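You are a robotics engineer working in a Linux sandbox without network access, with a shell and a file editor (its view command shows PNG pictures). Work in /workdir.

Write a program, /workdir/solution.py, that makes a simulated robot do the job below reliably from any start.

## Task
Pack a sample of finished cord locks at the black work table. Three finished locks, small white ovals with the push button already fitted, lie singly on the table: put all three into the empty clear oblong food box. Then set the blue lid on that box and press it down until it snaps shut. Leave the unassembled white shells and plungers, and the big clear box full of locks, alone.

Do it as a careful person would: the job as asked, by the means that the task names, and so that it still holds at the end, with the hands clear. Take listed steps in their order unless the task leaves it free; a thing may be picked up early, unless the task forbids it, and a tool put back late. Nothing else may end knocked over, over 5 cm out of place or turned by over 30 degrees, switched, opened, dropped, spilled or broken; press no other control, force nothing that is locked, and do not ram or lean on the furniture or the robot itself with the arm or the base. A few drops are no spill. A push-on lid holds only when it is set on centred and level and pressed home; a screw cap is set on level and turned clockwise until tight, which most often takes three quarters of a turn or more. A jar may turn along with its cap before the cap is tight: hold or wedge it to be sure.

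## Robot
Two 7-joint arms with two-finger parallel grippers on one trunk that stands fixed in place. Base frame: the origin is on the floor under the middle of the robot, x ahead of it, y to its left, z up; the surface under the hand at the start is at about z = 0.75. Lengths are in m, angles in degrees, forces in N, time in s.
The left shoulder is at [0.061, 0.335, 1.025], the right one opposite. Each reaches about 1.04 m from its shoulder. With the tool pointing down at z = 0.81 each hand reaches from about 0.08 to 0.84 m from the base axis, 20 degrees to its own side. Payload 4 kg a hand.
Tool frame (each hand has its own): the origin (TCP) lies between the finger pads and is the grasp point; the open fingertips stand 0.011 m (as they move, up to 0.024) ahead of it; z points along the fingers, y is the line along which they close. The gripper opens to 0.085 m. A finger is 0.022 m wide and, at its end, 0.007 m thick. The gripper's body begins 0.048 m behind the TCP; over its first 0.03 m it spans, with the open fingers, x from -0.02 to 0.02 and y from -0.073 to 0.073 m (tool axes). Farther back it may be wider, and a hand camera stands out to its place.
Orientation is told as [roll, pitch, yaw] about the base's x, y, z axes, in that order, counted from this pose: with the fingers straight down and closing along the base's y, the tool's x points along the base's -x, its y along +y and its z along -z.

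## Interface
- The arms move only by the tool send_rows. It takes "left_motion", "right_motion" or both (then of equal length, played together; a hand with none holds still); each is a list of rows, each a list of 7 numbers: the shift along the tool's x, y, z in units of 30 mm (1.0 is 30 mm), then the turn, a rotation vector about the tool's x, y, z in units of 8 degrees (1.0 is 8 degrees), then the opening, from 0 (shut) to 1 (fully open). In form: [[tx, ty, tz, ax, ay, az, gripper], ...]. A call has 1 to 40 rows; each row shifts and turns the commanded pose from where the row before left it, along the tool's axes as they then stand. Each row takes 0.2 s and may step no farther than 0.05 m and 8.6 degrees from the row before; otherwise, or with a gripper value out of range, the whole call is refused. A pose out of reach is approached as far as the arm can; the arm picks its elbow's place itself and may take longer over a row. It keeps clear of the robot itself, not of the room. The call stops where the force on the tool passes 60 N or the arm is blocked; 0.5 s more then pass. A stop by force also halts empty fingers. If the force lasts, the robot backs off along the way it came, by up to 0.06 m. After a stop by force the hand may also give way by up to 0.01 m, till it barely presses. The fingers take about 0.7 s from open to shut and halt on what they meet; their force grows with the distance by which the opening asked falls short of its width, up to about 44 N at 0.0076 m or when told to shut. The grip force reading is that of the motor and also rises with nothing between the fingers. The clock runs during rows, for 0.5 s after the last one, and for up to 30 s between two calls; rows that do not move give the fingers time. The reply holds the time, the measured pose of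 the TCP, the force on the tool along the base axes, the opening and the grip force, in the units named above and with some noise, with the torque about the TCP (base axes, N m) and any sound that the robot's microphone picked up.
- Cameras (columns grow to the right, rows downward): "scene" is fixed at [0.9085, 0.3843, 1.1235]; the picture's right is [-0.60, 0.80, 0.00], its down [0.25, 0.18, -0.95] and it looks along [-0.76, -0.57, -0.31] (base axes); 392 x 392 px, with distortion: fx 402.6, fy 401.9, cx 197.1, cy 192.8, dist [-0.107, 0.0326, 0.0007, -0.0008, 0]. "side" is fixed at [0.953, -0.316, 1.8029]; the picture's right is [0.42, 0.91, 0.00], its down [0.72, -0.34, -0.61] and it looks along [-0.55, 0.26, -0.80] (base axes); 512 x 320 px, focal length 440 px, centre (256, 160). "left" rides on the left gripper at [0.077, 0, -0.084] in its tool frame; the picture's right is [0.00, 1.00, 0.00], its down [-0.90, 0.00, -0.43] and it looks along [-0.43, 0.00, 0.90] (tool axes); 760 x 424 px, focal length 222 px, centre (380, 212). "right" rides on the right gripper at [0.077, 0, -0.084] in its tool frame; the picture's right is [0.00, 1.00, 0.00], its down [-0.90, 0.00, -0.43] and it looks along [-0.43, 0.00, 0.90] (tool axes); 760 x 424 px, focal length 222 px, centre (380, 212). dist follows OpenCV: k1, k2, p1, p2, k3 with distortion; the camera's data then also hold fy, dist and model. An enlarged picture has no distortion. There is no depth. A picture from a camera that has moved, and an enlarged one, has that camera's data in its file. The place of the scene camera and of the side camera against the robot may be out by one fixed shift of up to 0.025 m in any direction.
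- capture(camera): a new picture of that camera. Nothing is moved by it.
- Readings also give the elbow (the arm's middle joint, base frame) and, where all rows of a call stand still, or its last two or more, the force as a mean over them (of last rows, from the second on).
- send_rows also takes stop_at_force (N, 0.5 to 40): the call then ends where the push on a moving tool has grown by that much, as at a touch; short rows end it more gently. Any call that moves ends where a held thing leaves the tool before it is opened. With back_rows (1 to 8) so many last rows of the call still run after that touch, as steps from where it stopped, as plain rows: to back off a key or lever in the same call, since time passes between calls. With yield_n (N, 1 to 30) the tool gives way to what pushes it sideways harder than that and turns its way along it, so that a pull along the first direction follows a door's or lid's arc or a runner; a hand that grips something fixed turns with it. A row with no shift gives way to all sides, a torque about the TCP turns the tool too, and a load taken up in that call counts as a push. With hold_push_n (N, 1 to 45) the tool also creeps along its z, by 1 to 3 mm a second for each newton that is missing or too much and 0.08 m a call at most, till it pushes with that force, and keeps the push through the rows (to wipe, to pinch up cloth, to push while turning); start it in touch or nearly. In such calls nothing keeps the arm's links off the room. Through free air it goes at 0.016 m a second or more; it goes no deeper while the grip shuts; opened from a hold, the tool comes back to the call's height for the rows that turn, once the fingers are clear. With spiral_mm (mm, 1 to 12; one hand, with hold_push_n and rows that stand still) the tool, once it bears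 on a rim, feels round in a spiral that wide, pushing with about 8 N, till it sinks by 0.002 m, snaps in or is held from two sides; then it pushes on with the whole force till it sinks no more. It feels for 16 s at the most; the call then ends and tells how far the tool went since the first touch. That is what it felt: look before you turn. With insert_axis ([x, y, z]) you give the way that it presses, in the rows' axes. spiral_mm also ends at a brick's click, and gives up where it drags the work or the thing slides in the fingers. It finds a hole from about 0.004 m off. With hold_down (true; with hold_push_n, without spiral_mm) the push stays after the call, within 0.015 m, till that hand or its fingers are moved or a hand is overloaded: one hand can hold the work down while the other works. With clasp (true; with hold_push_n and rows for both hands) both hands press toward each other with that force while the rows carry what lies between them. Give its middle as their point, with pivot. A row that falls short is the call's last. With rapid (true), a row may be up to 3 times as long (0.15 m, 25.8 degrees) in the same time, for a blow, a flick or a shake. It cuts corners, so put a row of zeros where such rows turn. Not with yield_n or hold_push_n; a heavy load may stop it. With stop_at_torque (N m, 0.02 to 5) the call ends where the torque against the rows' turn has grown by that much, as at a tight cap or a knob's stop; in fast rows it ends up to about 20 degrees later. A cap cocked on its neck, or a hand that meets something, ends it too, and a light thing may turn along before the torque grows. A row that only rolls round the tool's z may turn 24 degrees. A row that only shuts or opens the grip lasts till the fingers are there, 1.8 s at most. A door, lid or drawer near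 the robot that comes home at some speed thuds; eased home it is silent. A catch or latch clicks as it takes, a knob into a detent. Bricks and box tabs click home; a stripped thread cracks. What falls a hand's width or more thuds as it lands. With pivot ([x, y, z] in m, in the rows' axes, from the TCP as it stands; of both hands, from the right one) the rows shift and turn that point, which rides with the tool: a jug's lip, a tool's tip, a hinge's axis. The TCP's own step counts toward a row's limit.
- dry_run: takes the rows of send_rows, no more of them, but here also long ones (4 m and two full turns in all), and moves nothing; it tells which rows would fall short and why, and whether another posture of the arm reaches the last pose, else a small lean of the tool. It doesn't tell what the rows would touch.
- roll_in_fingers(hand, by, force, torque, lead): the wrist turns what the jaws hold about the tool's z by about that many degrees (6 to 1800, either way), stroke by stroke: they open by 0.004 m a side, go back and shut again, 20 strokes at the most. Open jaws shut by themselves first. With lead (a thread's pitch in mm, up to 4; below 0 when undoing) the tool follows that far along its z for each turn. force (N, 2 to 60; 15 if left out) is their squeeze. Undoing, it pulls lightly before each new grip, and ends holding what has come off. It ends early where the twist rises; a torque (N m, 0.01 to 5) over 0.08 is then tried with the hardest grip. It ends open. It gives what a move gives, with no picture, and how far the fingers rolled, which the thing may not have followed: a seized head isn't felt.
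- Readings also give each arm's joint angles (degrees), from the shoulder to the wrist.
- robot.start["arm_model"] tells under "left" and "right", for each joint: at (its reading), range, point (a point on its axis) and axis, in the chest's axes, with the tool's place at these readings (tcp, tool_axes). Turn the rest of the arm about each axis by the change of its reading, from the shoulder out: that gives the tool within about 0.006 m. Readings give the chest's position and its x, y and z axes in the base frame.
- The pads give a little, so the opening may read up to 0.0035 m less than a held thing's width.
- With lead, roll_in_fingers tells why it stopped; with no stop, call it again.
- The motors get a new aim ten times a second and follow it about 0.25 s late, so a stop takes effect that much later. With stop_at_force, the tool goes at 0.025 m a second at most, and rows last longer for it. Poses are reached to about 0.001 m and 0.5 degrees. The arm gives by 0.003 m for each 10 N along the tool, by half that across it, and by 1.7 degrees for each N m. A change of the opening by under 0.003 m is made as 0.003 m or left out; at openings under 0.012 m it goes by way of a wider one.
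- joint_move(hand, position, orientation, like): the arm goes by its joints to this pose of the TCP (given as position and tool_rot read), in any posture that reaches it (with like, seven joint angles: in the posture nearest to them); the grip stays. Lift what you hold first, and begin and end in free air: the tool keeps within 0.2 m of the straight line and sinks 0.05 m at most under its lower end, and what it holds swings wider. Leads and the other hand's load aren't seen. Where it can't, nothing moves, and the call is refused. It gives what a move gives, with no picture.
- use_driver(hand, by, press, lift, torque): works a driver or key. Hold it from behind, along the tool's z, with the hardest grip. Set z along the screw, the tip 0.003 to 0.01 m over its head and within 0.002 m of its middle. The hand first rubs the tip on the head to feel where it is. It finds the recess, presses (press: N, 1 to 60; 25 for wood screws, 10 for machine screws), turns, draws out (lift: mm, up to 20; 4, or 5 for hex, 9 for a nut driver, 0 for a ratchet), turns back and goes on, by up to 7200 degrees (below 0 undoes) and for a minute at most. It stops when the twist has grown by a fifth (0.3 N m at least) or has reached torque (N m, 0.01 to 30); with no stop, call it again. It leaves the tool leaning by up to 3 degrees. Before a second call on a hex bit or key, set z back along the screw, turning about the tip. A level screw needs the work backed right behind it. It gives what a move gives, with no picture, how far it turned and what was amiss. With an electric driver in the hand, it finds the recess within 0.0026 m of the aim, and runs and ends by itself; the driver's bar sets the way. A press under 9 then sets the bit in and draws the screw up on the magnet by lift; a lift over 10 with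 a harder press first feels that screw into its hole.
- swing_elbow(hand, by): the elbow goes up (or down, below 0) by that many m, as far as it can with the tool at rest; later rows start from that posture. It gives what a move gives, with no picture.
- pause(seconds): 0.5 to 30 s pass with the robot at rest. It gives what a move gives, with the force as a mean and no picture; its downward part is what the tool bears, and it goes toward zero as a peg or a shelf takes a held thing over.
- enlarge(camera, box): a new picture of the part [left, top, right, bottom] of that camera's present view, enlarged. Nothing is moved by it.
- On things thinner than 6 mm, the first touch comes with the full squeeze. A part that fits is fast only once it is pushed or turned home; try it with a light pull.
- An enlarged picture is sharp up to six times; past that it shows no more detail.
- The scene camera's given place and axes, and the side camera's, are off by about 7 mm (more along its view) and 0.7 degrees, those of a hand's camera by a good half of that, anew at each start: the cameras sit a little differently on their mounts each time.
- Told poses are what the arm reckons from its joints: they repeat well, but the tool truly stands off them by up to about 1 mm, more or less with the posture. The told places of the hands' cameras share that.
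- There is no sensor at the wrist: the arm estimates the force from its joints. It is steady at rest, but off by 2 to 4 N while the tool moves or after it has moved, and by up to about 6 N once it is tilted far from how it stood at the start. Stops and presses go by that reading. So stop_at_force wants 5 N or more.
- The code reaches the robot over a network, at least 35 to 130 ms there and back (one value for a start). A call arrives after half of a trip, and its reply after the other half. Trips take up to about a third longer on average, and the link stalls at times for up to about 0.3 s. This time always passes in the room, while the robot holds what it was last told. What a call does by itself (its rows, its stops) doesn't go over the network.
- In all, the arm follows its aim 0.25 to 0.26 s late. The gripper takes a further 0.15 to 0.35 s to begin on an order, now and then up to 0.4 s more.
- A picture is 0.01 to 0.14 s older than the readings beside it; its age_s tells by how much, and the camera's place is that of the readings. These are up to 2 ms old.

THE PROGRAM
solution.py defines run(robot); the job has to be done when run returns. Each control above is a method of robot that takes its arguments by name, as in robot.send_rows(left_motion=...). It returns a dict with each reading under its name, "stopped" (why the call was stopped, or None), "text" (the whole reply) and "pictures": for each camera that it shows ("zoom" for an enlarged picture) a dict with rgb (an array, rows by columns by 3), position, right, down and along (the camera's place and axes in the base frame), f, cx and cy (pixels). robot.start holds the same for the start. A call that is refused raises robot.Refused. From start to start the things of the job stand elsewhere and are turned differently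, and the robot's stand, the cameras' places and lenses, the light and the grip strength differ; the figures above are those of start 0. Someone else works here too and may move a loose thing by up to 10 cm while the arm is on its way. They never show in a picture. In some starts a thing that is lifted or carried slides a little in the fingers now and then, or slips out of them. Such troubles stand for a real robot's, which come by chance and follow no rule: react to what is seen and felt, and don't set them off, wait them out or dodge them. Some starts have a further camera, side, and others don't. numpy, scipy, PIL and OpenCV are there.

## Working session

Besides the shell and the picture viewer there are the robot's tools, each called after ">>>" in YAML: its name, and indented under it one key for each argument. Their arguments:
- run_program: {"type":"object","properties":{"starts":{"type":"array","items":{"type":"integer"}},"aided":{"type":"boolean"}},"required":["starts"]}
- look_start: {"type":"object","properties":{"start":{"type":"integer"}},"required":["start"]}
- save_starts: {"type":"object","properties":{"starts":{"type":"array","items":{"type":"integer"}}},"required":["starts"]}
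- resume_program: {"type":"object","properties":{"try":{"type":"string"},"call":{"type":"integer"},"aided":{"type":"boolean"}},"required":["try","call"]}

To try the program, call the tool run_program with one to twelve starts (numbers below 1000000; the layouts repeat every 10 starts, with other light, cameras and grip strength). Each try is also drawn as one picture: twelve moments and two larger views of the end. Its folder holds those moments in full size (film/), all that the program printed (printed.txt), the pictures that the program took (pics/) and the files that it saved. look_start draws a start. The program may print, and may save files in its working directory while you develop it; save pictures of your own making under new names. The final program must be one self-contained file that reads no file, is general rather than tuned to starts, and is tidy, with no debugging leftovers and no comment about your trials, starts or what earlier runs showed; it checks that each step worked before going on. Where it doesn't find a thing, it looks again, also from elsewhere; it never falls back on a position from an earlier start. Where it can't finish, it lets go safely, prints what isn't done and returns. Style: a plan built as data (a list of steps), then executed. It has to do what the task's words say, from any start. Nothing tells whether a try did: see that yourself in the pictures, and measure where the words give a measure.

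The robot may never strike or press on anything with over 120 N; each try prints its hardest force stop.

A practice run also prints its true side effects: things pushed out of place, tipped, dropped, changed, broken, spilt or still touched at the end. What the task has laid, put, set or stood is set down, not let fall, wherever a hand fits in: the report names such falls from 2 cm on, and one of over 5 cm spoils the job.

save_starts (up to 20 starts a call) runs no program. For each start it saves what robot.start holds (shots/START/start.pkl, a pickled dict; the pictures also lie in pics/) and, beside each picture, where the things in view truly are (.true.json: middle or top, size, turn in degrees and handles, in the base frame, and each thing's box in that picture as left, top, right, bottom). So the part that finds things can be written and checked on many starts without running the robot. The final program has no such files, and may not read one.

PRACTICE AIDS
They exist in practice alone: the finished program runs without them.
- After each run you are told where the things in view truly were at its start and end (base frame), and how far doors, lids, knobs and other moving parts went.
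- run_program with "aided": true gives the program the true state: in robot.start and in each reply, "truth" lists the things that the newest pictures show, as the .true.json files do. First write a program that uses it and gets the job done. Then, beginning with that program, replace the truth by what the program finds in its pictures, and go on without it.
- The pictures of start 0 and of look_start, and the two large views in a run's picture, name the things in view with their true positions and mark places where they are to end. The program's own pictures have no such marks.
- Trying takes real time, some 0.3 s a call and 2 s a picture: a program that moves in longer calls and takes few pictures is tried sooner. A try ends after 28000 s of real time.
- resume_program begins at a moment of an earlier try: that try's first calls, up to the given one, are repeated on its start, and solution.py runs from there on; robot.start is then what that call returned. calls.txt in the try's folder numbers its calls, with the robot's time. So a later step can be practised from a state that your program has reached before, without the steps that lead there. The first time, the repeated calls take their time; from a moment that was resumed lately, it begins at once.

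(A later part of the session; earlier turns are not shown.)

>>> run_program:
  starts: [140,141,142,143,144,145,146,147,148,149]

```text
start 140: the program ran to its end; ended at 213 s after 100 calls; force stops 0; side effects: none; picture: runs/071_start140/film.png
truly, at the start (base frame, m): finished cord lock middle [0.58, 0.03, 0.754], turned 90.0 degrees; lidded box middle [0.381, -0.09, 0.78], turned -170.0 degrees; finished cord lock middle [0.44, -0.23, 0.754], turned 90.0 degrees; finished cord lock middle [0.36, -0.21, 0.754], turned 90.0 degrees; lid middle [0.46, 0.121, 0.763], turned 90.0 degrees; cord lock button middle [0.447, -0.23, 0.754], slid to -0.0 (shut 0.0, open 0.004); cord lock button middle [0.367, -0.21, 0.754], slid to -0.0 (shut 0.0, open 0.004); bench scale tare button middle [0.584, -0.185, 0.769], slid to -0.0 (shut 0.0, open 0.002); parts scoop middle [0.648, -0.262, 0.771], turned -180.0 degrees; spring stock bag middle [0.622, -0.445, 0.761]; bench scale middle [0.67, -0.13, 0.759], turned -90.0 degrees; work lamp middle [0.83, 0.011, 0.978], turned 0.0 degrees; shell stock bag middle [0.619, -0.551, 0.766]
truly, at the end (base frame, m): finished cord lock middle [0.406, -0.099, 0.758], turned -171.0 degrees; lidded box middle [0.383, -0.085, 0.78], turned -171.0 degrees; finished cord lock middle [0.399, -0.067, 0.758], turned 9.0 degrees; finished cord lock middle [0.367, -0.102, 0.758], turned 9.0 degrees; spring stock bag middle [0.622, -0.445, 0.761]; lid middle [0.383, -0.085, 0.809], turned 9.0 degrees; shell stock bag middle [0.619, -0.551, 0.766]; cord lock button middle [0.368, -0.109, 0.758], slid to -0.0 (shut 0.0, open 0.004); bench scale tare button middle [0.584, -0.185, 0.769], slid to -0.0 (shut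 0.0, open 0.002)
truly, parts that move: cord lock button slides from 0 (shut) to 4 (open) mm: -0 at the start, -0 to -0 on the way, -0 at the end; bench scale tare button slides from 0 (shut) to 2 (open) mm: -0 at the start, -0 to -0 on the way, -0 at the end; work lamp switch slides from 0 (shut) to 2 (open) mm: -0 at the start, -0 to -0 on the way, -0 at the end
Step: find the food box.
Step: put lock 1 of 3 into the box.
Step: put lock 2 of 3 into the box.
Step: put lock 3 of 3 into the box.
Step: set the lid on the box.
Step: press the lid shut.
Step: see that the box is still in its place.
Done: the locks are in the box and its lid has snapped shut.

start 141: the program ran to its end; ended at 235 s after 116 calls; force stops 0; side effects: none; picture: runs/071_start141/film.png
truly, at the start (base frame, m): finished cord lock middle [0.58, 0.08, 0.754], turned 90.0 degrees; lidded box middle [0.461, -0.016, 0.78], turned -81.0 degrees; finished cord lock middle [0.44, -0.18, 0.754], turned 90.0 degrees; finished cord lock middle [0.36, -0.16, 0.754], turned 90.0 degrees; lid middle [0.46, 0.171, 0.763], turned 90.0 degrees; cord lock button middle [0.587, 0.08, 0.754], slid to -0.0 (shut 0.0, open 0.004); cord lock button middle [0.447, -0.18, 0.754], slid to -0.0 (shut 0.0, open 0.004); cord lock button middle [0.367, -0.16, 0.754], slid to -0.0 (shut 0.0, open 0.004); bench scale tare button middle [0.584, -0.135, 0.769], slid to -0.0 (shut 0.0, open 0.002); work lamp middle [0.83, 0.061, 0.978], turned 0.0 degrees; parts scoop middle [0.648, -0.212, 0.771], turned -180.0 degrees; bench scale middle [0.67, -0.08, 0.759], turned -90.0 degrees; spring stock bag middle [0.622, -0.395, 0.761]; work lamp switch middle [0.877, 0.133, 0.772], slid to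 -0.0 (shut 0.0, open 0.002)
truly, at the end (base frame, m): finished cord lock middle [0.445, -0.029, 0.758], turned 101.0 degrees; lidded box middle [0.457, -0.009, 0.78], turned -82.0 degrees; finished cord lock middle [0.44, 0.009, 0.758], turned -90.0 degrees; finished cord lock middle [0.474, -0.025, 0.758], turned -91.0 degrees; spring stock bag middle [0.622, -0.395, 0.761]; shell stock bag middle [0.619, -0.501, 0.766]
truly, parts that move: cord lock button slides from 0 (shut) to 4 (open) mm: -0 at the start, -0 to -0 on the way, -0 at the end; bench scale tare button slides from 0 (shut) to 2 (open) mm: -0 at the start, -0 to -0 on the way, -0 at the end; work lamp switch slides from 0 (shut) to 2 (open) mm: -0 at the start, -0 to -0 on the way, -0 at the end
Step: find the food box.
Step: put lock 1 of 3 into the box.
Step: put lock 2 of 3 into the box.
Step: put lock 3 of 3 into the box.
Step: set the lid on the box.
  Setback: it slipped out of the fingers.
Step: press the lid shut.
Step: see that the box is still in its place.
Done: the locks are in the box and its lid has snapped shut.

start 142: the program ran to its end; ended at 235 s after 104 calls; force stops 0; side effects: none; picture: runs/071_start142/film.png
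truly, at the start (base frame, m): finished cord lock middle [0.63, 0.13, 0.754], turned 90.0 degrees; lidded box middle [0.498, -0.001, 0.78], turned -92.0 degrees; finished cord lock middle [0.49, -0.13, 0.754], turned 90.0 degrees; finished cord lock middle [0.41, -0.11, 0.754], turned 90.0 degrees; lid middle [0.51, 0.22, 0.763], turned 90.0 degrees; cord lock button middle [0.637, 0.13, 0.754], slid to -0.0 (shut 0.0, open 0.004); cord lock button middle [0.417, -0.11, 0.754], slid to -0.0 (shut 0.0, open 0.004); cord lock button middle [0.497, -0.13, 0.754], slid to -0.0 (shut 0.0, open 0.004); bench scale tare button middle [0.634, -0.085, 0.769], slid to -0.0 (shut 0.0, open 0.002)
truly, at the end (base frame, m): finished cord lock middle [0.439, 0.067, 0.758], turned -95.0 degrees; lidded box middle [0.425, 0.048, 0.78], turned -94.0 degrees; finished cord lock middle [0.411, 0.069, 0.758], turned 87.0 degrees; finished cord lock middle [0.439, 0.026, 0.758], turned 87.0 degrees; shell stock bag middle [0.669, -0.452, 0.766]
truly, parts that move: cord lock button slides from 0 (shut) to 4 (open) mm: -0 at the start, -0 to -0 on the way, -0 at the end; bench scale tare button slides from 0 (shut) to 2 (open) mm: -0 at the start, -0 to -0 on the way, -0 at the end; work lamp switch slides from 0 (shut) to 2 (open) mm: -0 at the start, -0 to -0 on the way, -0 at the end
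Step: find the food box.
Step: put lock 1 of 3 into the box.
Step: put lock 2 of 3 into the box.
Step: put lock 3 of 3 into the box.
Step: set the lid on the box.
Step: press the lid shut.
Step: see that the box is still in its place.
Done: the locks are in the box and its lid has snapped shut.

start 143: the program ran to its end; ended at 231 s after 100 calls; force stops 0; side effects: none; picture: runs/071_start143/film.png
truly, at the start (base frame, m): finished cord lock middle [0.63, 0.08, 0.754], turned 90.0 degrees; lidded box middle [0.541, -0.047, 0.78], turned -95.0 degrees; finished cord lock middle [0.49, -0.18, 0.754], turned 90.0 degrees; finished cord lock middle [0.41, -0.16, 0.754], turned 90.0 degrees; lid middle [0.51, 0.171, 0.763], turned 90.0 degrees; cord lock button middle [0.497, -0.18, 0.754], slid to -0.0 (shut 0.0, open 0.004); cord lock button middle [0.417, -0.16, 0.754], slid to -0.0 (shut 0.0, open 0.004); bench scale tare button middle [0.634, -0.135, 0.769], slid to -0.0 (shut 0.0, open 0.002); spring stock bag middle [0.672, -0.395, 0.761]; parts scoop middle [0.698, -0.212, 0.771], turned -180.0 degrees; shell stock bag middle [0.669, -0.501, 0.766]; bench scale middle [0.72, -0.08, 0.759], turned -90.0 degrees; work lamp middle [0.88, 0.061, 0.978], turned 0.0 degrees
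truly, at the end (base frame, m): finished cord lock middle [0.552, -0.031, 0.758], turned -96.0 degrees; lidded box middle [0.536, -0.048, 0.78], turned -95.0 degrees; finished cord lock middle [0.523, -0.027, 0.758], turned 85.0 degrees; finished cord lock middle [0.548, -0.068, 0.758], turned 85.0 degrees; spring stock bag middle [0.672, -0.395, 0.761]
truly, parts that move: cord lock button slides from 0 (shut) to 4 (open) mm: -0 at the start, -0 to -0 on the way, -0 at the end; bench scale tare button slides from 0 (shut) to 2 (open) mm: -0 at the start, -0 to -0 on the way, -0 at the end; work lamp switch slides from 0 (shut) to 2 (open) mm: -0 at the start, -0 to -0 on the way, -0 at the end
Step: find the food box.
Step: put lock 1 of 3 into the box.
Step: put lock 2 of 3 into the box.
Step: put lock 3 of 3 into the box.
Step: set the lid on the box.
Step: press the lid shut.
Step: see that the box is still in its place.
Done: the locks are in the box and its lid has snapped shut.

start 144: the program ran to its end; ended at 224 s after 115 calls; force stops 0; side effects: none; picture: runs/071_start144/film.png
truly, at the start (base frame, m): finished cord lock middle [0.58, 0.08, 0.754], turned 90.0 degrees; lidded box middle [0.423, -0.042, 0.78], turned 165.0 degrees; finished cord lock middle [0.44, -0.18, 0.754], turned 90.0 degrees; finished cord lock middle [0.36, -0.16, 0.754], turned 90.0 degrees; lid middle [0.46, 0.171, 0.763], turned 90.0 degrees; cord lock button middle [0.587, 0.08, 0.754], slid to -0.0 (shut 0.0, open 0.004); cord lock button middle [0.447, -0.18, 0.754], slid to -0.0 (shut 0.0, open 0.004); cord lock button middle [0.367, -0.16, 0.754], slid to -0.0 (shut 0.0, open 0.004); work lamp middle [0.83, 0.061, 0.978], turned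 0.0 degrees; bench scale tare button middle [0.584, -0.135, 0.769], slid to -0.0 (shut 0.0, open 0.002); bench scale middle [0.67, -0.08, 0.759], turned -90.0 degrees; parts scoop middle [0.648, -0.212, 0.771], turned -180.0 degrees; work lamp switch middle [0.877, 0.133, 0.772], slid to -0.0 (shut 0.0, open 0.002); spring stock bag middle [0.622, -0.395, 0.761]
truly, at the end (base frame, m): finished cord lock middle [0.428, -0.067, 0.758], turned 168.0 degrees; lidded box middle [0.413, -0.047, 0.78], turned 166.0 degrees; finished cord lock middle [0.39, -0.055, 0.758], turned -14.0 degrees; finished cord lock middle [0.434, -0.037, 0.758], turned -10.0 degrees; spring stock bag middle [0.622, -0.395, 0.761]; shell stock bag middle [0.619, -0.501, 0.766]
truly, parts that move: cord lock button slides from 0 (shut) to 4 (open) mm: -0 at the start, -0 to -0 on the way, -0 at the end; bench scale tare button slides from 0 (shut) to 2 (open) mm: -0 at the start, -0 to -0 on the way, -0 at the end; work lamp switch slides from 0 (shut) to 2 (open) mm: -0 at the start, -0 to -0 on the way, -0 at the end
Step: find the food box.
Step: put lock 1 of 3 into the box.
Step: put lock 2 of 3 into the box.
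Step: put lock 3 of 3 into the box.
Step: set the lid on the box.
  Setback: it slipped out of the fingers.
Step: press the lid shut.
Step: see that the box is still in its place.
Done: the locks are in the box and its lid has snapped shut.

start 145: the program ran to its end; ended at 203 s after 100 calls; force stops 0; side effects: none; picture: runs/071_start145/film.png
truly, at the start (base frame, m): finished cord lock middle [0.63, 0.08, 0.754], turned 90.0 degrees; lidded box middle [0.485, -0.029, 0.78], turned 170.0 degrees; finished cord lock middle [0.49, -0.18, 0.754], turned 90.0 degrees; finished cord lock middle [0.41, -0.16, 0.754], turned 90.0 degrees; cord lock button middle [0.417, -0.16, 0.754], slid to -0.0 (shut 0.0, open 0.004); lid middle [0.51, 0.171, 0.763], turned 90.0 degrees; cord lock button middle [0.497, -0.18, 0.754], slid to -0.0 (shut 0.0, open 0.004); bench scale tare button middle [0.634, -0.135, 0.769], slid to -0.0 (shut 0.0, open 0.002); cord lock button middle [0.637, 0.08, 0.754], slid to -0.0 (shut 0.0, open 0.004); parts scoop middle [0.698, -0.212, 0.771], turned -180.0 degrees; bench scale middle [0.72, -0.08, 0.759], turned -90.0 degrees
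truly, at the end (base frame, m): finished cord lock middle [0.493, -0.054, 0.758], turned 169.0 degrees; lidded box middle [0.475, -0.035, 0.78], turned 170.0 degrees; finished cord lock middle [0.496, -0.022, 0.758], turned -10.0 degrees; finished cord lock middle [0.454, -0.045, 0.758], turned -11.0 degrees; spring stock bag middle [0.672, -0.395, 0.761]
truly, parts that move: cord lock button slides from 0 (shut) to 4 (open) mm: -0 at the start, -0 to -0 on the way, -0 at the end; bench scale tare button slides from 0 (shut) to 2 (open) mm: -0 at the start, -0 to -0 on the way, -0 at the end; work lamp switch slides from 0 (shut) to 2 (open) mm: -0 at the start, -0 to -0 on the way, -0 at the end
Step: find the food box.
Step: put lock 1 of 3 into the box.
Step: put lock 2 of 3 into the box.
Step: put lock 3 of 3 into the box.
Step: set the lid on the box.
Step: press the lid shut.
Step: see that the box is still in its place.
Done: the locks are in the box and its lid has snapped shut.

start 146: the program ran to its end; ended at 231 s after 116 calls; force stops 0; side effects: none; picture: runs/071_start146/film.png
truly, at the start (base frame, m): finished cord lock middle [0.63, 0.08, 0.754], turned 90.0 degrees; lidded box middle [0.446, -0.041, 0.78], turned -46.0 degrees; finished cord lock middle [0.49, -0.18, 0.754], turned 90.0 degrees; finished cord lock middle [0.41, -0.16, 0.754], turned 90.0 degrees; lid middle [0.51, 0.171, 0.763], turned 90.0 degrees; cord lock button middle [0.417, -0.16, 0.754], slid to -0.0 (shut 0.0, open 0.004); cord lock button middle [0.497, -0.18, 0.754], slid to -0.0 (shut 0.0, open 0.004); cord lock button middle [0.637, 0.08, 0.754], slid to -0.0 (shut 0.0, open 0.004); bench scale tare button middle [0.634,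 -0.135, 0.769], slid to -0.0 (shut 0.0, open 0.002); parts scoop middle [0.698, -0.212, 0.771], turned -180.0 degrees
truly, at the end (base frame, m): finished cord lock middle [0.434, -0.017, 0.758], turned 139.0 degrees; lidded box middle [0.437, -0.041, 0.78], turned -46.0 degrees; finished cord lock middle [0.41, -0.034, 0.758], turned -49.0 degrees; finished cord lock middle [0.463, -0.046, 0.758], turned -46.0 degrees; spring stock bag middle [0.672, -0.395, 0.761]
truly, parts that move: cord lock button slides from 0 (shut) to 4 (open) mm: -0 at the start, -0 to -0 on the way, -0 at the end; bench scale tare button slides from 0 (shut) to 2 (open) mm: -0 at the start, -0 to -0 on the way, -0 at the end; work lamp switch slides from 0 (shut) to 2 (open) mm: -0 at the start, -0 to -0 on the way, -0 at the end
Step: find the food box.
Step: put lock 1 of 3 into the box.
Step: put lock 2 of 3 into the box.
Step: put lock 3 of 3 into the box.
Step: set the lid on the box.
  Setback: it slipped out of the fingers.
Step: press the lid shut.
Step: see that the box is still in its place.
Done: the locks are in the box and its lid has snapped shut.

start 147: the program ran to its end; ended at 236 s after 119 calls; force stops 0; side effects: none; picture: runs/071_start147/film.png
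truly, at the start (base frame, m): finished cord lock middle [0.58, 0.08, 0.754], turned 90.0 degrees; lidded box middle [0.395, -0.053, 0.78], turned -170.0 degrees; finished cord lock middle [0.44, -0.18, 0.754], turned 90.0 degrees; finished cord lock middle [0.36, -0.16, 0.754], turned 90.0 degrees; lid middle [0.46, 0.17, 0.763], turned 90.0 degrees; cord lock button middle [0.447, -0.18, 0.754], slid to -0.0 (shut 0.0, open 0.004); cord lock button middle [0.367, -0.16, 0.754], slid to -0.0 (shut 0.0, open 0.004); cord lock button middle [0.587, 0.08, 0.754], slid to -0.0 (shut 0.0, open 0.004); bench scale tare button middle [0.584, -0.135, 0.769], slid to -0.0 (shut 0.0, open 0.002); parts scoop middle [0.648, -0.212, 0.771], turned 180.0 degrees; bench scale middle [0.67, -0.08, 0.759], turned -90.0 degrees; spring stock bag middle [0.622, -0.395, 0.761]
truly, at the end (base frame, m): finished cord lock middle [0.421, -0.057, 0.758], turned -169.0 degrees; lidded box middle [0.4, -0.046, 0.78], turned -170.0 degrees; finished cord lock middle [0.417, -0.027, 0.758], turned 2.0 degrees; finished cord lock middle [0.381, -0.064, 0.758], turned 13.0 degrees; spring stock bag middle [0.622, -0.395, 0.761]; shell stock bag middle [0.619, -0.502, 0.766]; lid middle [0.4, -0.046, 0.809], turned 10.0 degrees
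truly, parts that move: cord lock button slides from 0 (shut) to 4 (open) mm: -0 at the start, -0 to -0 on the way, -0 at the end; bench scale tare button slides from 0 (shut) to 2 (open) mm: -0 at the start, -0 to -0 on the way, -0 at the end; work lamp switch slides from 0 (shut) to 2 (open) mm: -0 at the start, -0 to -0 on the way, -0 at the end
Step: find the food box.
Step: put lock 1 of 3 into the box.
Step: put lock 2 of 3 into the box.
Step: put lock 3 of 3 into the box.
Step: set the lid on the box.
  Setback: it slipped out of the fingers.
Step: press the lid shut.
Step: see that the box is still in its place.
Done: the locks are in the box and its lid has snapped shut.

start 148: the program ran to its end; ended at 324 s after 171 calls; force stops 0; side effects: none; picture: runs/071_start148/film.png
truly, at the start (base frame, m): finished cord lock middle [0.63, 0.08, 0.754], turned 90.0 degrees; lidded box middle [0.508, -0.061, 0.78], turned 166.0 degrees; finished cord lock middle [0.49, -0.18, 0.754], turned 90.0 degrees; finished cord lock middle [0.41, -0.16, 0.754], turned 90.0 degrees; lid middle [0.51, 0.171, 0.763], turned 90.0 degrees; cord lock button middle [0.637, 0.08, 0.754], slid to -0.0 (shut 0.0, open 0.004); cord lock button middle [0.417, -0.16, 0.754], slid to -0.0 (shut 0.0, open 0.004); cord lock button middle [0.497, -0.18, 0.754], slid to -0.0 (shut 0.0, open 0.004); bench scale tare button middle [0.634, -0.135, 0.769], slid to -0.0 (shut 0.0, open 0.002); work lamp middle [0.88, 0.061, 0.978], turned 0.0 degrees
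truly, at the end (base frame, m): finished cord lock middle [0.519, -0.076, 0.758], turned 166.0 degrees; lidded box middle [0.504, -0.054, 0.78], turned 166.0 degrees; finished cord lock middle [0.482, -0.062, 0.758], turned -27.0 degrees; finished cord lock middle [0.527, -0.043, 0.758], turned -11.0 degrees; spring stock bag middle [0.672, -0.395, 0.761]
truly, parts that move: cord lock button slides from 0 (shut) to 4 (open) mm: -0 at the start, -0 to -0 on the way, -0 at the end; bench scale tare button slides from 0 (shut) to 2 (open) mm: -0 at the start, -0 to -0 on the way, -0 at the end; work lamp switch slides from 0 (shut) to 2 (open) mm: -0 at the start, -0 to -0 on the way, -0 at the end
Step: find the food box.
Step: put lock 1 of 3 into the box.
Step: put lock 2 of 3 into the box.
Step: put lock 3 of 3 into the box.
Step: set the lid on the box.
  Setback: it slipped out of the fingers.
  Setback: it slipped out of the fingers.
  Setback: it slipped out of the fingers.
Step: press the lid shut.
Step: see that the box is still in its place.
Done: the locks are in the box and its lid has snapped shut.

start 149: the program ran to its end; ended at 239 s after 119 calls; force stops 0; side effects: none; picture: runs/071_start149/film.png
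truly, at the start (base frame, m): finished cord lock middle [0.58, 0.13, 0.754], turned 90.0 degrees; lidded box middle [0.334, 0.009, 0.78], turned 25.0 degrees; finished cord lock middle [0.44, -0.13, 0.754], turned 90.0 degrees; finished cord lock middle [0.36, -0.11, 0.754], turned 90.0 degrees; cord lock button middle [0.447, -0.13, 0.754], slid to -0.0 (shut 0.0, open 0.004); cord lock button middle [0.367, -0.11, 0.754], slid to -0.0 (shut 0.0, open 0.004); bench scale tare button middle [0.584, -0.085, 0.769], slid to -0.0 (shut 0.0, open 0.002); lid middle [0.46, 0.22, 0.763], turned 90.0 degrees; parts scoop middle [0.648, -0.162, 0.771], turned 180.0 degrees; bench scale middle [0.67, -0.03, 0.759], turned -90.0 degrees; cord lock button middle [0.587, 0.13, 0.754], slid to -0.0 (shut 0.0, open 0.004); spring stock bag middle [0.622, -0.345, 0.761]
truly, at the end (base frame, m): finished cord lock middle [0.362, 0.0, 0.758], turned -155.0 degrees; lidded box middle [0.34, 0.004, 0.78], turned 26.0 degrees; finished cord lock middle [0.352, 0.026, 0.758], turned 25.0 degrees; finished cord lock middle [0.325, -0.018, 0.758], turned 25.0 degrees; shell stock bag middle [0.619, -0.452, 0.766]; spring stock bag middle [0.622, -0.345, 0.761]; scorched reject shell middle [0.565, -0.62, 0.754], turned 125.0 degrees; plastic tub middle [0.655, -0.55, 0.793], turned 90.0 degrees
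truly, parts that move: cord lock button slides from 0 (shut) to 4 (open) mm: -0 at the start, -0 to -0 on the way, -0 at the end; bench scale tare button slides from 0 (shut) to 2 (open) mm: -0 at the start, -0 to -0 on the way, -0 at the end; work lamp switch slides from 0 (shut) to 2 (open) mm: -0 at the start, -0 to -0 on the way, -0 at the end
Step: find the food box.
Step: put lock 1 of 3 into the box.
Step: put lock 2 of 3 into the box.
Step: put lock 3 of 3 into the box.
Step: set the lid on the box.
  Setback: the fingers missed the lid's ridge.
Step: press the lid shut.
Step: see that the box is still in its place.
Done: the locks are in the box and its lid has snapped shut.
```

```bash
cd /workdir && sed -n 420,820p solution.py
```

```text
    """The box's pose, or None; its rim may seem some height_slack (mm) higher or lower."""
    lifts = np.outer((0, 1.2, -1.2), height_slack * MM * UP)
    guesses = (guess for lift in lifts for guess in guess_boxes(view, middle + lift, half))
    return fit_box(view, guesses, height_slack, 0.6, fewest=90)


def track_box(view, last, least):
    """The box's pose if it is still within a few centimetres of the last one, else None."""
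    shifts = sorted(product(np.arange(-2, 3) * 0.01, repeat=2), key=np.linalg.norm)
    return fit_box(view, (last.moved(*shift) for shift in shifts), 0.3, least, fewest=45)


def spot_lid(view, middle, half):
    """A rough, level pose of the largest blue thing, if it is large enough to be the lid."""
    chart = Chart(view, middle, half, 2 * MM)
    blue = (is_blue(chart.rgb) & chart.shown).astype(np.uint8)
    blue = cv2.morphologyEx(blue, cv2.MORPH_OPEN, np.ones((3, 3)))
    count, labels = cv2.connectedComponents(blue)
    points = max((chart.points[labels == label] for label in range(1, count)), key=len, default=[])
    if len(points) * chart.cell ** 2 < 0.3 * LID.length * LID.width:
        return None
    centre, size, yaw = cv2.minAreaRect(points[:, :2].astype(np.float32))
    return Pose(np.array([*centre, middle[2]]), turn(z=yaw + 90 * (size[1] > size[0])))


def lock_pattern(yaw, cell, button=True):
    """How a lock looks from above: an oval shell with two holes and a slot, and its button."""
    size = 2 * int(0.02 / cell) + 1
    xs, ys = np.meshgrid(*2 * [(np.arange(4 * size) - (4 * size - 1) / 2) * cell / 4 / MM])
    x, y, _ = np.moveaxis(np.dstack([xs, ys, 0 * xs]) @ turn(z=yaw), -1, 0)
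    body = np.abs(x / 8.8) ** 2.4 + np.abs(y / 12.3) ** 2.4 < 1
    body |= button & (x > 0) & (x < 13.6) & (np.abs(y) < 8.2)
    holes = (np.hypot(x - 0.5, np.abs(y) - 5) < 2.2) | ((np.abs(y) < 0.7) & (np.abs(x - 0.8) < 3))
    pattern = (body * (1 - 0.4 * holes)).astype(np.float32)
    return cv2.resize(pattern, (size, size), interpolation=cv2.INTER_AREA)


def match_lock(chart, pattern):
    """How well the pattern fits at each cell.

    From afar a lock has to lie by itself. Close up it may touch other things, but then its
    holes count too, which a spot of glare lacks.
    """
    white, body = chart.rgb.min(-1), (pattern > 0.25).astype(np.uint8)
    if chart.cell > MM:
        return likeness(white, pattern, np.ones_like(body))
    return (2 * likeness(white, pattern, cv2.dilate(body, disk(7)))
            + likeness(white, pattern, cv2.erode(body, disk(7)))) / 3


def spot_locks(view, middle, half, close):
    """Poses of white things that look more like a finished lock than a bare shell, best first."""
    cell, step, least, contrast = (0.6 * MM, 6, 0.6, 1.0) if close else (1.5 * MM, 10, 0.75, 1.3)
    chart = Chart(view, middle, np.add(half, 0.02), cell)
    yaws = np.arange(0, 360, step)
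    patterns = [lock_pattern(yaw, cell) for yaw in yaws]
    scores = np.array([match_lock(chart, pattern) for pattern in patterns])
    bare = [match_lock(chart, lock_pattern(yaw, cell, button=False)) for yaw in range(0, 180, 10)]
    bare = cv2.dilate(np.max(bare, axis=0), disk(0.008 / cell))
    shown = cv2.erode(chart.shown.astype(np.uint8), disk(0.024 / cell), borderValue=0)
    locks = []
    for score, row, column in peaks(scores.max(0) * shown, least, 0.014 / cell, 12):
        best = scores[:, row, column].argmax()
        patch = cv2.getRectSubPix(chart.rgb, patterns[best].shape, (column, row))
        body = np.median(patch[patterns[best] > 0.9], axis=0)
        ground = np.median(patch[patterns[best] < 0.1], axis=0)
        is_white = body.min() > max(0.7 * body.max(), contrast * ground.min())
        if is_white and score > bare[row, column]:
            locks.append(Pose(chart.points[row, column], turn(z=yaws[best])))
    return locks


def spot_blobs(view, middle, half):
    """Poses of light things as long as a lock, whatever their outline; y is their long way."""
    chart = Chart(view, middle, half, MM)
    white = cv2.morphologyEx(chart.rgb.min(-1), cv2.MORPH_OPEN, disk(5)).astype(np.uint8)
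    ground, blobs = cv2.medianBlur(white, 41), []
    for level in range(240, 40, -8):
        light = (white > level).astype(np.uint8)
        for outline in cv2.findContours(light, cv2.RETR_LIST, cv2.CHAIN_APPROX_SIMPLE)[0]:
            (column, row), (a, b), yaw = cv2.minAreaRect(outline)
            cell = int(row), int(column)
            if (19 < max(a, b) < 28 and 5.5 < min(a, b) < 24 and chart.shown[cell]
                    and white[cell] > level > 1.2 * ground[cell]
                    and not among(chart.points[cell], [blob.place for blob in blobs])):
                blobs.append(Pose(chart.points[cell], turn(z=yaw + 90 * (a > b))))
    return blobs


# ---------------------------------------------------------------- a hand

class Hand:
    def __init__(self, robot, name, side):
        self.robot, self.name, self.side = robot, name, side
        self.reading = robot.start
        self.yaw = yaw_of(self.pose.axes @ DOWN)    # counted on through whole turns
        self.opening = FULL_OPENING
        self.mount = ORIGIN
        self.rim_height = None                      # of the box, as the calibrated camera sees it
        self.held_width = None                      # least width while it holds something
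        self.heard_snap = False
        self.plain = View(robot.start["pictures"][name], ORIGIN, FULL_OPENING)
        self.eye = self.pose.inverse() @ self.plain.told

    @property
    def pose(self):
        angles = self.reading[self.name + "_tool_rot"]
        return Pose(np.array(self.reading[self.name + "_position"]),
                    Rotation.from_euler("xyz", angles, degrees=True).as_matrix() @ DOWN)

    @property
    def width(self):
        return self.reading[self.name + "_gripper_width"]

    @property
    def calibrated(self):
        return self.rim_height is not None

    @property
    def cramped(self):
        """The upper arm's roll drifts as the hand works, and in the end costs it its reach."""
        return abs(self.reading[self.name + "_joint angles"][2] - EASY_JOINTS[2]) > 80

    def call(self, control, **arguments):
        try:
            return control(**arguments)
        except self.robot.Refused as refusal:
            raise Setback(f"the robot refused ({refusal})") from refusal

    def stretch(self, place):
        return apart(place, SHOULDER * [1, self.side])

    def bearing(self, place):
        """The way from the shoulder to a place, counted outward from straight ahead."""
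        x, y = np.multiply(place[:2], [1, self.side]) - SHOULDER
        return np.degrees(np.arctan2(y, x))

    def easy_yaw(self, yaw, middle):
        """Of yaw and its opposite, the one that leaves the wrist more room."""
        return self.side * middle + wrap(yaw - self.side * middle, 180)

    def unwound(self, goal):
        """The goal's yaw by the short way round, unless that takes the wrist well past its end."""
        change = wrap(yaw_of(goal.axes @ DOWN) - self.yaw)
        wound = self.side * (self.yaw + change) - self.bearing(goal.place)
        turns = int(wound < -5) - int(wound > 365) if abs(change) > 10 else 0
        return self.yaw + change + 360 * self.side * turns

    def line(self, start, goal, step, about=np.zeros(3)):
        """Poses, one a row, that take the tool point `about` straight from start to goal."""
        yaws = self.yaw + wrap(yaw_of(start.axes @ DOWN) - self.yaw), self.unwound(goal)
        ends = np.array([[*pose.carry(about), *turn_vector(pose.axes @ DOWN @ turn(z=-yaw)), yaw]
                         for pose, yaw in zip((start, goal), yaws)])
        change = ends[1] - ends[0]
        rows = int(max(np.linalg.norm(change[:3]) / step, np.linalg.norm(change[3:]) / 7.5)) + 1
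        return [Pose(v[:3], turn(*v[3:6]) @ turn(z=v[6]) @ DOWN).moved(*-about)
                for v in np.linspace(*ends, rows + 1)[1:]]

    def follow(self, poses, rest=2, **options):
        """Run through the poses and rest; False if the call was stopped."""
        poses = [self.pose, *poses]
        steps = [a.inverse() @ b for a, b in zip(poses, poses[1:])] + [ORIGIN] * rest
        rows = [[*(step.place / 0.03), *(turn_vector(step.axes) / 8), self.opening / FULL_OPENING]
                for step in steps]
        for first in range(0, len(rows), 40):
            motion = {self.name + "_motion": np.array(rows[first:first + 40]).tolist()}
            self.reading = self.call(self.robot.send_rows, **motion, **options)
            self.heard_snap |= any(line.startswith("heard") and "snap" in line
                                   for line in self.reading["text"].splitlines())
            if self.reading["stopped"]:
                break
        self.count_turns(poses)
        if self.held_width and self.width < self.held_width:
            self.held_width = None
            raise Setback("it slipped out of the fingers")
        return not self.reading["stopped"]

    def count_turns(self, poses):
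        """Carry the yaw on along these poses, as far as the hand got."""
        now = self.pose
        got = np.argmin([np.linalg.norm(pose.place - now.place)
                         + 0.1 * np.linalg.norm(pose.axes - now.axes) for pose in poses])
        yaw = self.yaw + sum(yaw_of(b.axes @ a.axes.T) for a, b in zip(poses[:got], poses[1:]))
        self.yaw = yaw + wrap(yaw_of(now.axes @ DOWN) - yaw)

    def move(self, goal, step=0.04, about=np.zeros(3)):
        """Go through free air; False if the goal is out of reach."""
        expect(self.follow(self.line(self.pose, goal, step, about)), "the arm was stopped")
        return self.pose.near(goal, 0.004, 2)

    def reach(self, goal, **options):
        expect(any(self.move(goal, **options) for _ in range(2)),
               "the place is out of the arm's reach")

    def feel_to(self, goal, step=0.002):
        """Go slowly, and slower at the end, till the goal or a touch; returns the way left.

        The force reading wavers, so a touch far from the goal counts only when it is felt twice.
        """
        for _ in range(2):
            way = goal.place - self.pose.place
            last = Pose(goal.place - way * min(1, 0.014 / (np.linalg.norm(way) + 1e-9)), goal.axes)
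            poses = self.line(self.pose, last, 0.005) + self.line(last, goal, step)
            self.follow(poses, stop_at_force=TOUCH)
            left = np.linalg.norm(goal.place - self.pose.place)
            if left < 0.014:
                break
        return left

    def rise_to(self, height):
        if self.pose.place[2] < height - 0.005:
            self.move(self.pose.at_height(height), step=0.025)

    def ease(self):
        """Bring a parked arm into its easy posture, with the hand staying where it is."""
        with suppress(self.robot.Refused):
            self.reading = self.robot.joint_move(
                hand=self.name, position=self.reading[self.name + "_position"],
                orientation=self.reading[self.name + "_tool_rot"], like=EASY_JOINTS)

    def grip(self, opening):
        self.held_width, self.opening = None, opening
        self.follow([], rest=3)

    def aim(self, target, yaw, height, aside=0.0, roll=0.0):
        """Put the camera over the target, with the fingers out of the way."""
        camera = pointing_down(target, yaw).moved(0.025, aside, -height).turned(x=roll)
        self.move(camera.moved(*-self.eye.place))

    def look(self, target=None, radius=None):
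        """A new picture; with a target, enlarged to show that much of its surroundings."""
        if target is not None:
            ring = [target + turn(z=angle) @ [radius, 0, 0] for angle in range(0, 360, 30)]
            pixels = self.plain.pixels(ring, self.pose @ self.eye @ self.mount)
            corners = np.clip([pixels.min(0), pixels.max(0)], 0, self.plain.size).astype(int)
            if np.all(corners[1] - corners[0] > 30):
                box = corners.ravel().tolist()
                reply = self.call(self.robot.enlarge, camera=self.name, box=box)
                return View(reply["pictures"]["zoom"], self.mount, self.width)
        reply = self.call(self.robot.capture, camera=self.name)
        return View(reply["pictures"][self.name], self.mount, self.width)


# ---------------------------------------------------------------- the job

def lid_grasp(side):
    """The tool's pose in the lid's frame when it pinches the ridge opposite the given side."""
    return pointing_down([0, -side * LID_RIDGE, LID_RECESS + FINGERTIP], 180)


def hook_pose(side, along, across, depth, roll, pitch):
    """The lid's pose in the box's frame at a stage of HOOK."""
    corner = MM * np.array([81 + along, side * (45 + across), -depth])
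    return Pose(corner, turn(-side * roll, pitch)).moved(-0.0815, -side * 0.0455)


class Job:
    def __init__(self, robot):
        self.hands = [Hand(robot, "right", -1), Hand(robot, "left", 1)]
        self.hand = self.hands[0]   # the one at work
        self.parked = None          # the one that is out of the way
        self.box = None
        self.box_home = None        # where it stood when the lid first came to it
        self.box_lost = False
        self.lid = None
        self.missed_side = None     # of the lid, if the last pinch failed
        self.losses = []            # where the hand was when a lock got away
        self.none_lie_flat = False  # a missing lock may lean or stand on edge
        self.packed = []            # places of the locks in the box's frame
        self.leads = []             # where further locks may lie
        self.dismissed = []         # leads that turned out to be something else
        self.taken_from = None      # the tool's pose when it took what it holds

    @property
    def table(self):
        return self.box.place[2] - BOX_HEIGHT if self.box else ROUGH_TABLE

    @property
    def travel_height(self):
        return self.table + BOX_HEIGHT + FINGERTIP + 0.035

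    # ------------------------------------------------------------ hands

    def park(self, hand):
        hand.rise_to(self.travel_height)
        hand.move(pointing_down([0.33, 0.42 * hand.side, self.table + 0.3], 45 * hand.side))

    def use(self, hand):
        other = self.hands[hand is self.hands[0]]
        if other is not self.parked:
            self.park(other)
        self.hand, self.parked = hand, other
        if hand.calibrated:
            self.box = self.box.at_height(hand.rim_height)
        if hand.cramped:
            self.park(hand)
            hand.ease()
        hand.rise_to(self.travel_height)
        return hand

    def hand_for(self, *places):
        """A hand whose wrist gets over all these places well, with its camera calibrated."""
        def effort(hand):
            strain = max(abs(hand.stretch(place) - EASY_REACH) for place in places)
            return strain - 0.13 * (hand is self.hand and strain < 0.17)

        hand = self.use(min(self.hands, key=effort))
        if not hand.calibrated:
            self.calibrate(hand)
        return hand

    def let_go(self):
        """Put back whatever is still held, and get the hand up."""
        hand = self.hand
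        try:
            if hand.held_width:
                hand.rise_to(self.travel_height)
                hand.move(self.taken_from.at_height(hand.pose.place[2]), step=0.025)
                hand.feel_to(self.taken_from.at_height(self.table + FINGERTIP - 0.002))
            hand.grip(min(hand.width + 0.012, FULL_OPENING))
            hand.rise_to(self.travel_height)
        except Setback as setback:
            print(f"While letting go: {setback}.")

    def clear(self):
        for hand in self.hands:
            try:
                self.park(hand)
            except Setback as setback:
                print(f"The {hand.name} hand is not parked: {setback}.")

    # ------------------------------------------------------------ looking

    def scout(self, last_seen=None):
        """Views from one place after another, first from over where a thing was last seen."""
        hands = sorted(self.hands, key=lambda hand: hand is not self.hand)
        spots = [(hand, x, hand.side * y, yaw) for hand in hands for x, y, yaw in LOOKOUTS]
        if last_seen is not None:
            hand = next((h for h in hands if h.stretch(last_seen) < REACH - 0.1), hands[1])
            spots = [(hand, *last_seen[:2], yaw) for yaw in (30, 120, 210)] + spots
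        for hand, x, y, yaw in spots:
            self.use(hand).opening = FULL_OPENING
            hand.aim([x, y, self.table], hand.side * yaw, 0.34)
            yield hand.look(), np.array([x + 0.1, y, self.table])

    def find_box(self):
        self.box_lost = True
        for view, middle in self.scout(self.box.place if self.box else None):
            height_slack = 2 if self.hand.calibrated else 12
            box = spot_box(view, middle + BOX_HEIGHT * UP, (0.3, 0.4), height_slack)
            if box:
                self.box, self.box_lost = box.at_height(self.table + BOX_HEIGHT), False
                return
        raise Setback("the box is nowhere to be seen")

    def expect_box(self, seen):
        self.box_lost = not seen
        expect(seen, "the box is not where it was")

    def calibrate(self, hand):
        """Look at the box with the hand turned and leant in various ways."""
        traces, hand.opening = [], FULL_OPENING
        for yaw, height, roll in SURVEY:
            if len(traces) < 4:
                hand.aim(self.box.place, hand.side * yaw, height, roll=roll)
                view = hand.look(self.box.place, 0.11)
                seen = spot_box(view, self.box.place, 0.03, 12)
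                traces += [trace(BOX, view, seen.facing(self.box.yaw), 1.5)] if seen else []
        self.expect_box(len(traces) == 4)
        mount, box, agreement = fit_mount(traces, self.box)
        self.expect_box(agreement > 0.6)
        hand.mount, hand.rim_height, self.box = mount, box.place[2], box

    def watch_box(self, approach, aside=0.0):
        """Make an approach that depends on the box's pose, till the box is seen to be there.

        If it has gone, the hand steps up, and that far aside, for a wider view.
        """
        hand = self.hand
        for least in (0.75, 0.7, 0.65, 0.65):
            approach()
            view = hand.look(self.box.place, 0.1)
            box = tracked = track_box(view, self.box, least)
            if not tracked:
                hand.move(hand.pose.moved(y=aside, z=-0.07))
                box = spot_box(hand.look(), self.box.place, 0.15, 0.3)
            self.expect_box(box)
            before, self.box = self.box, box.facing(self.box.yaw)
            if tracked and self.box.near(before, 0.008, 5):
                return view
        raise Setback("the box does not show clearly")

    # ------------------------------------------------------------ the locks

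    def in_box(self, place):
        return BOX.gap(self.box, place) < -0.01

    def note_packed(self, locks):
        for lock in locks:
            if self.in_box(lock.place) and not among(self.box.local(lock.place), self.packed):
                self.packed.append(self.box.local(lock.place))
```

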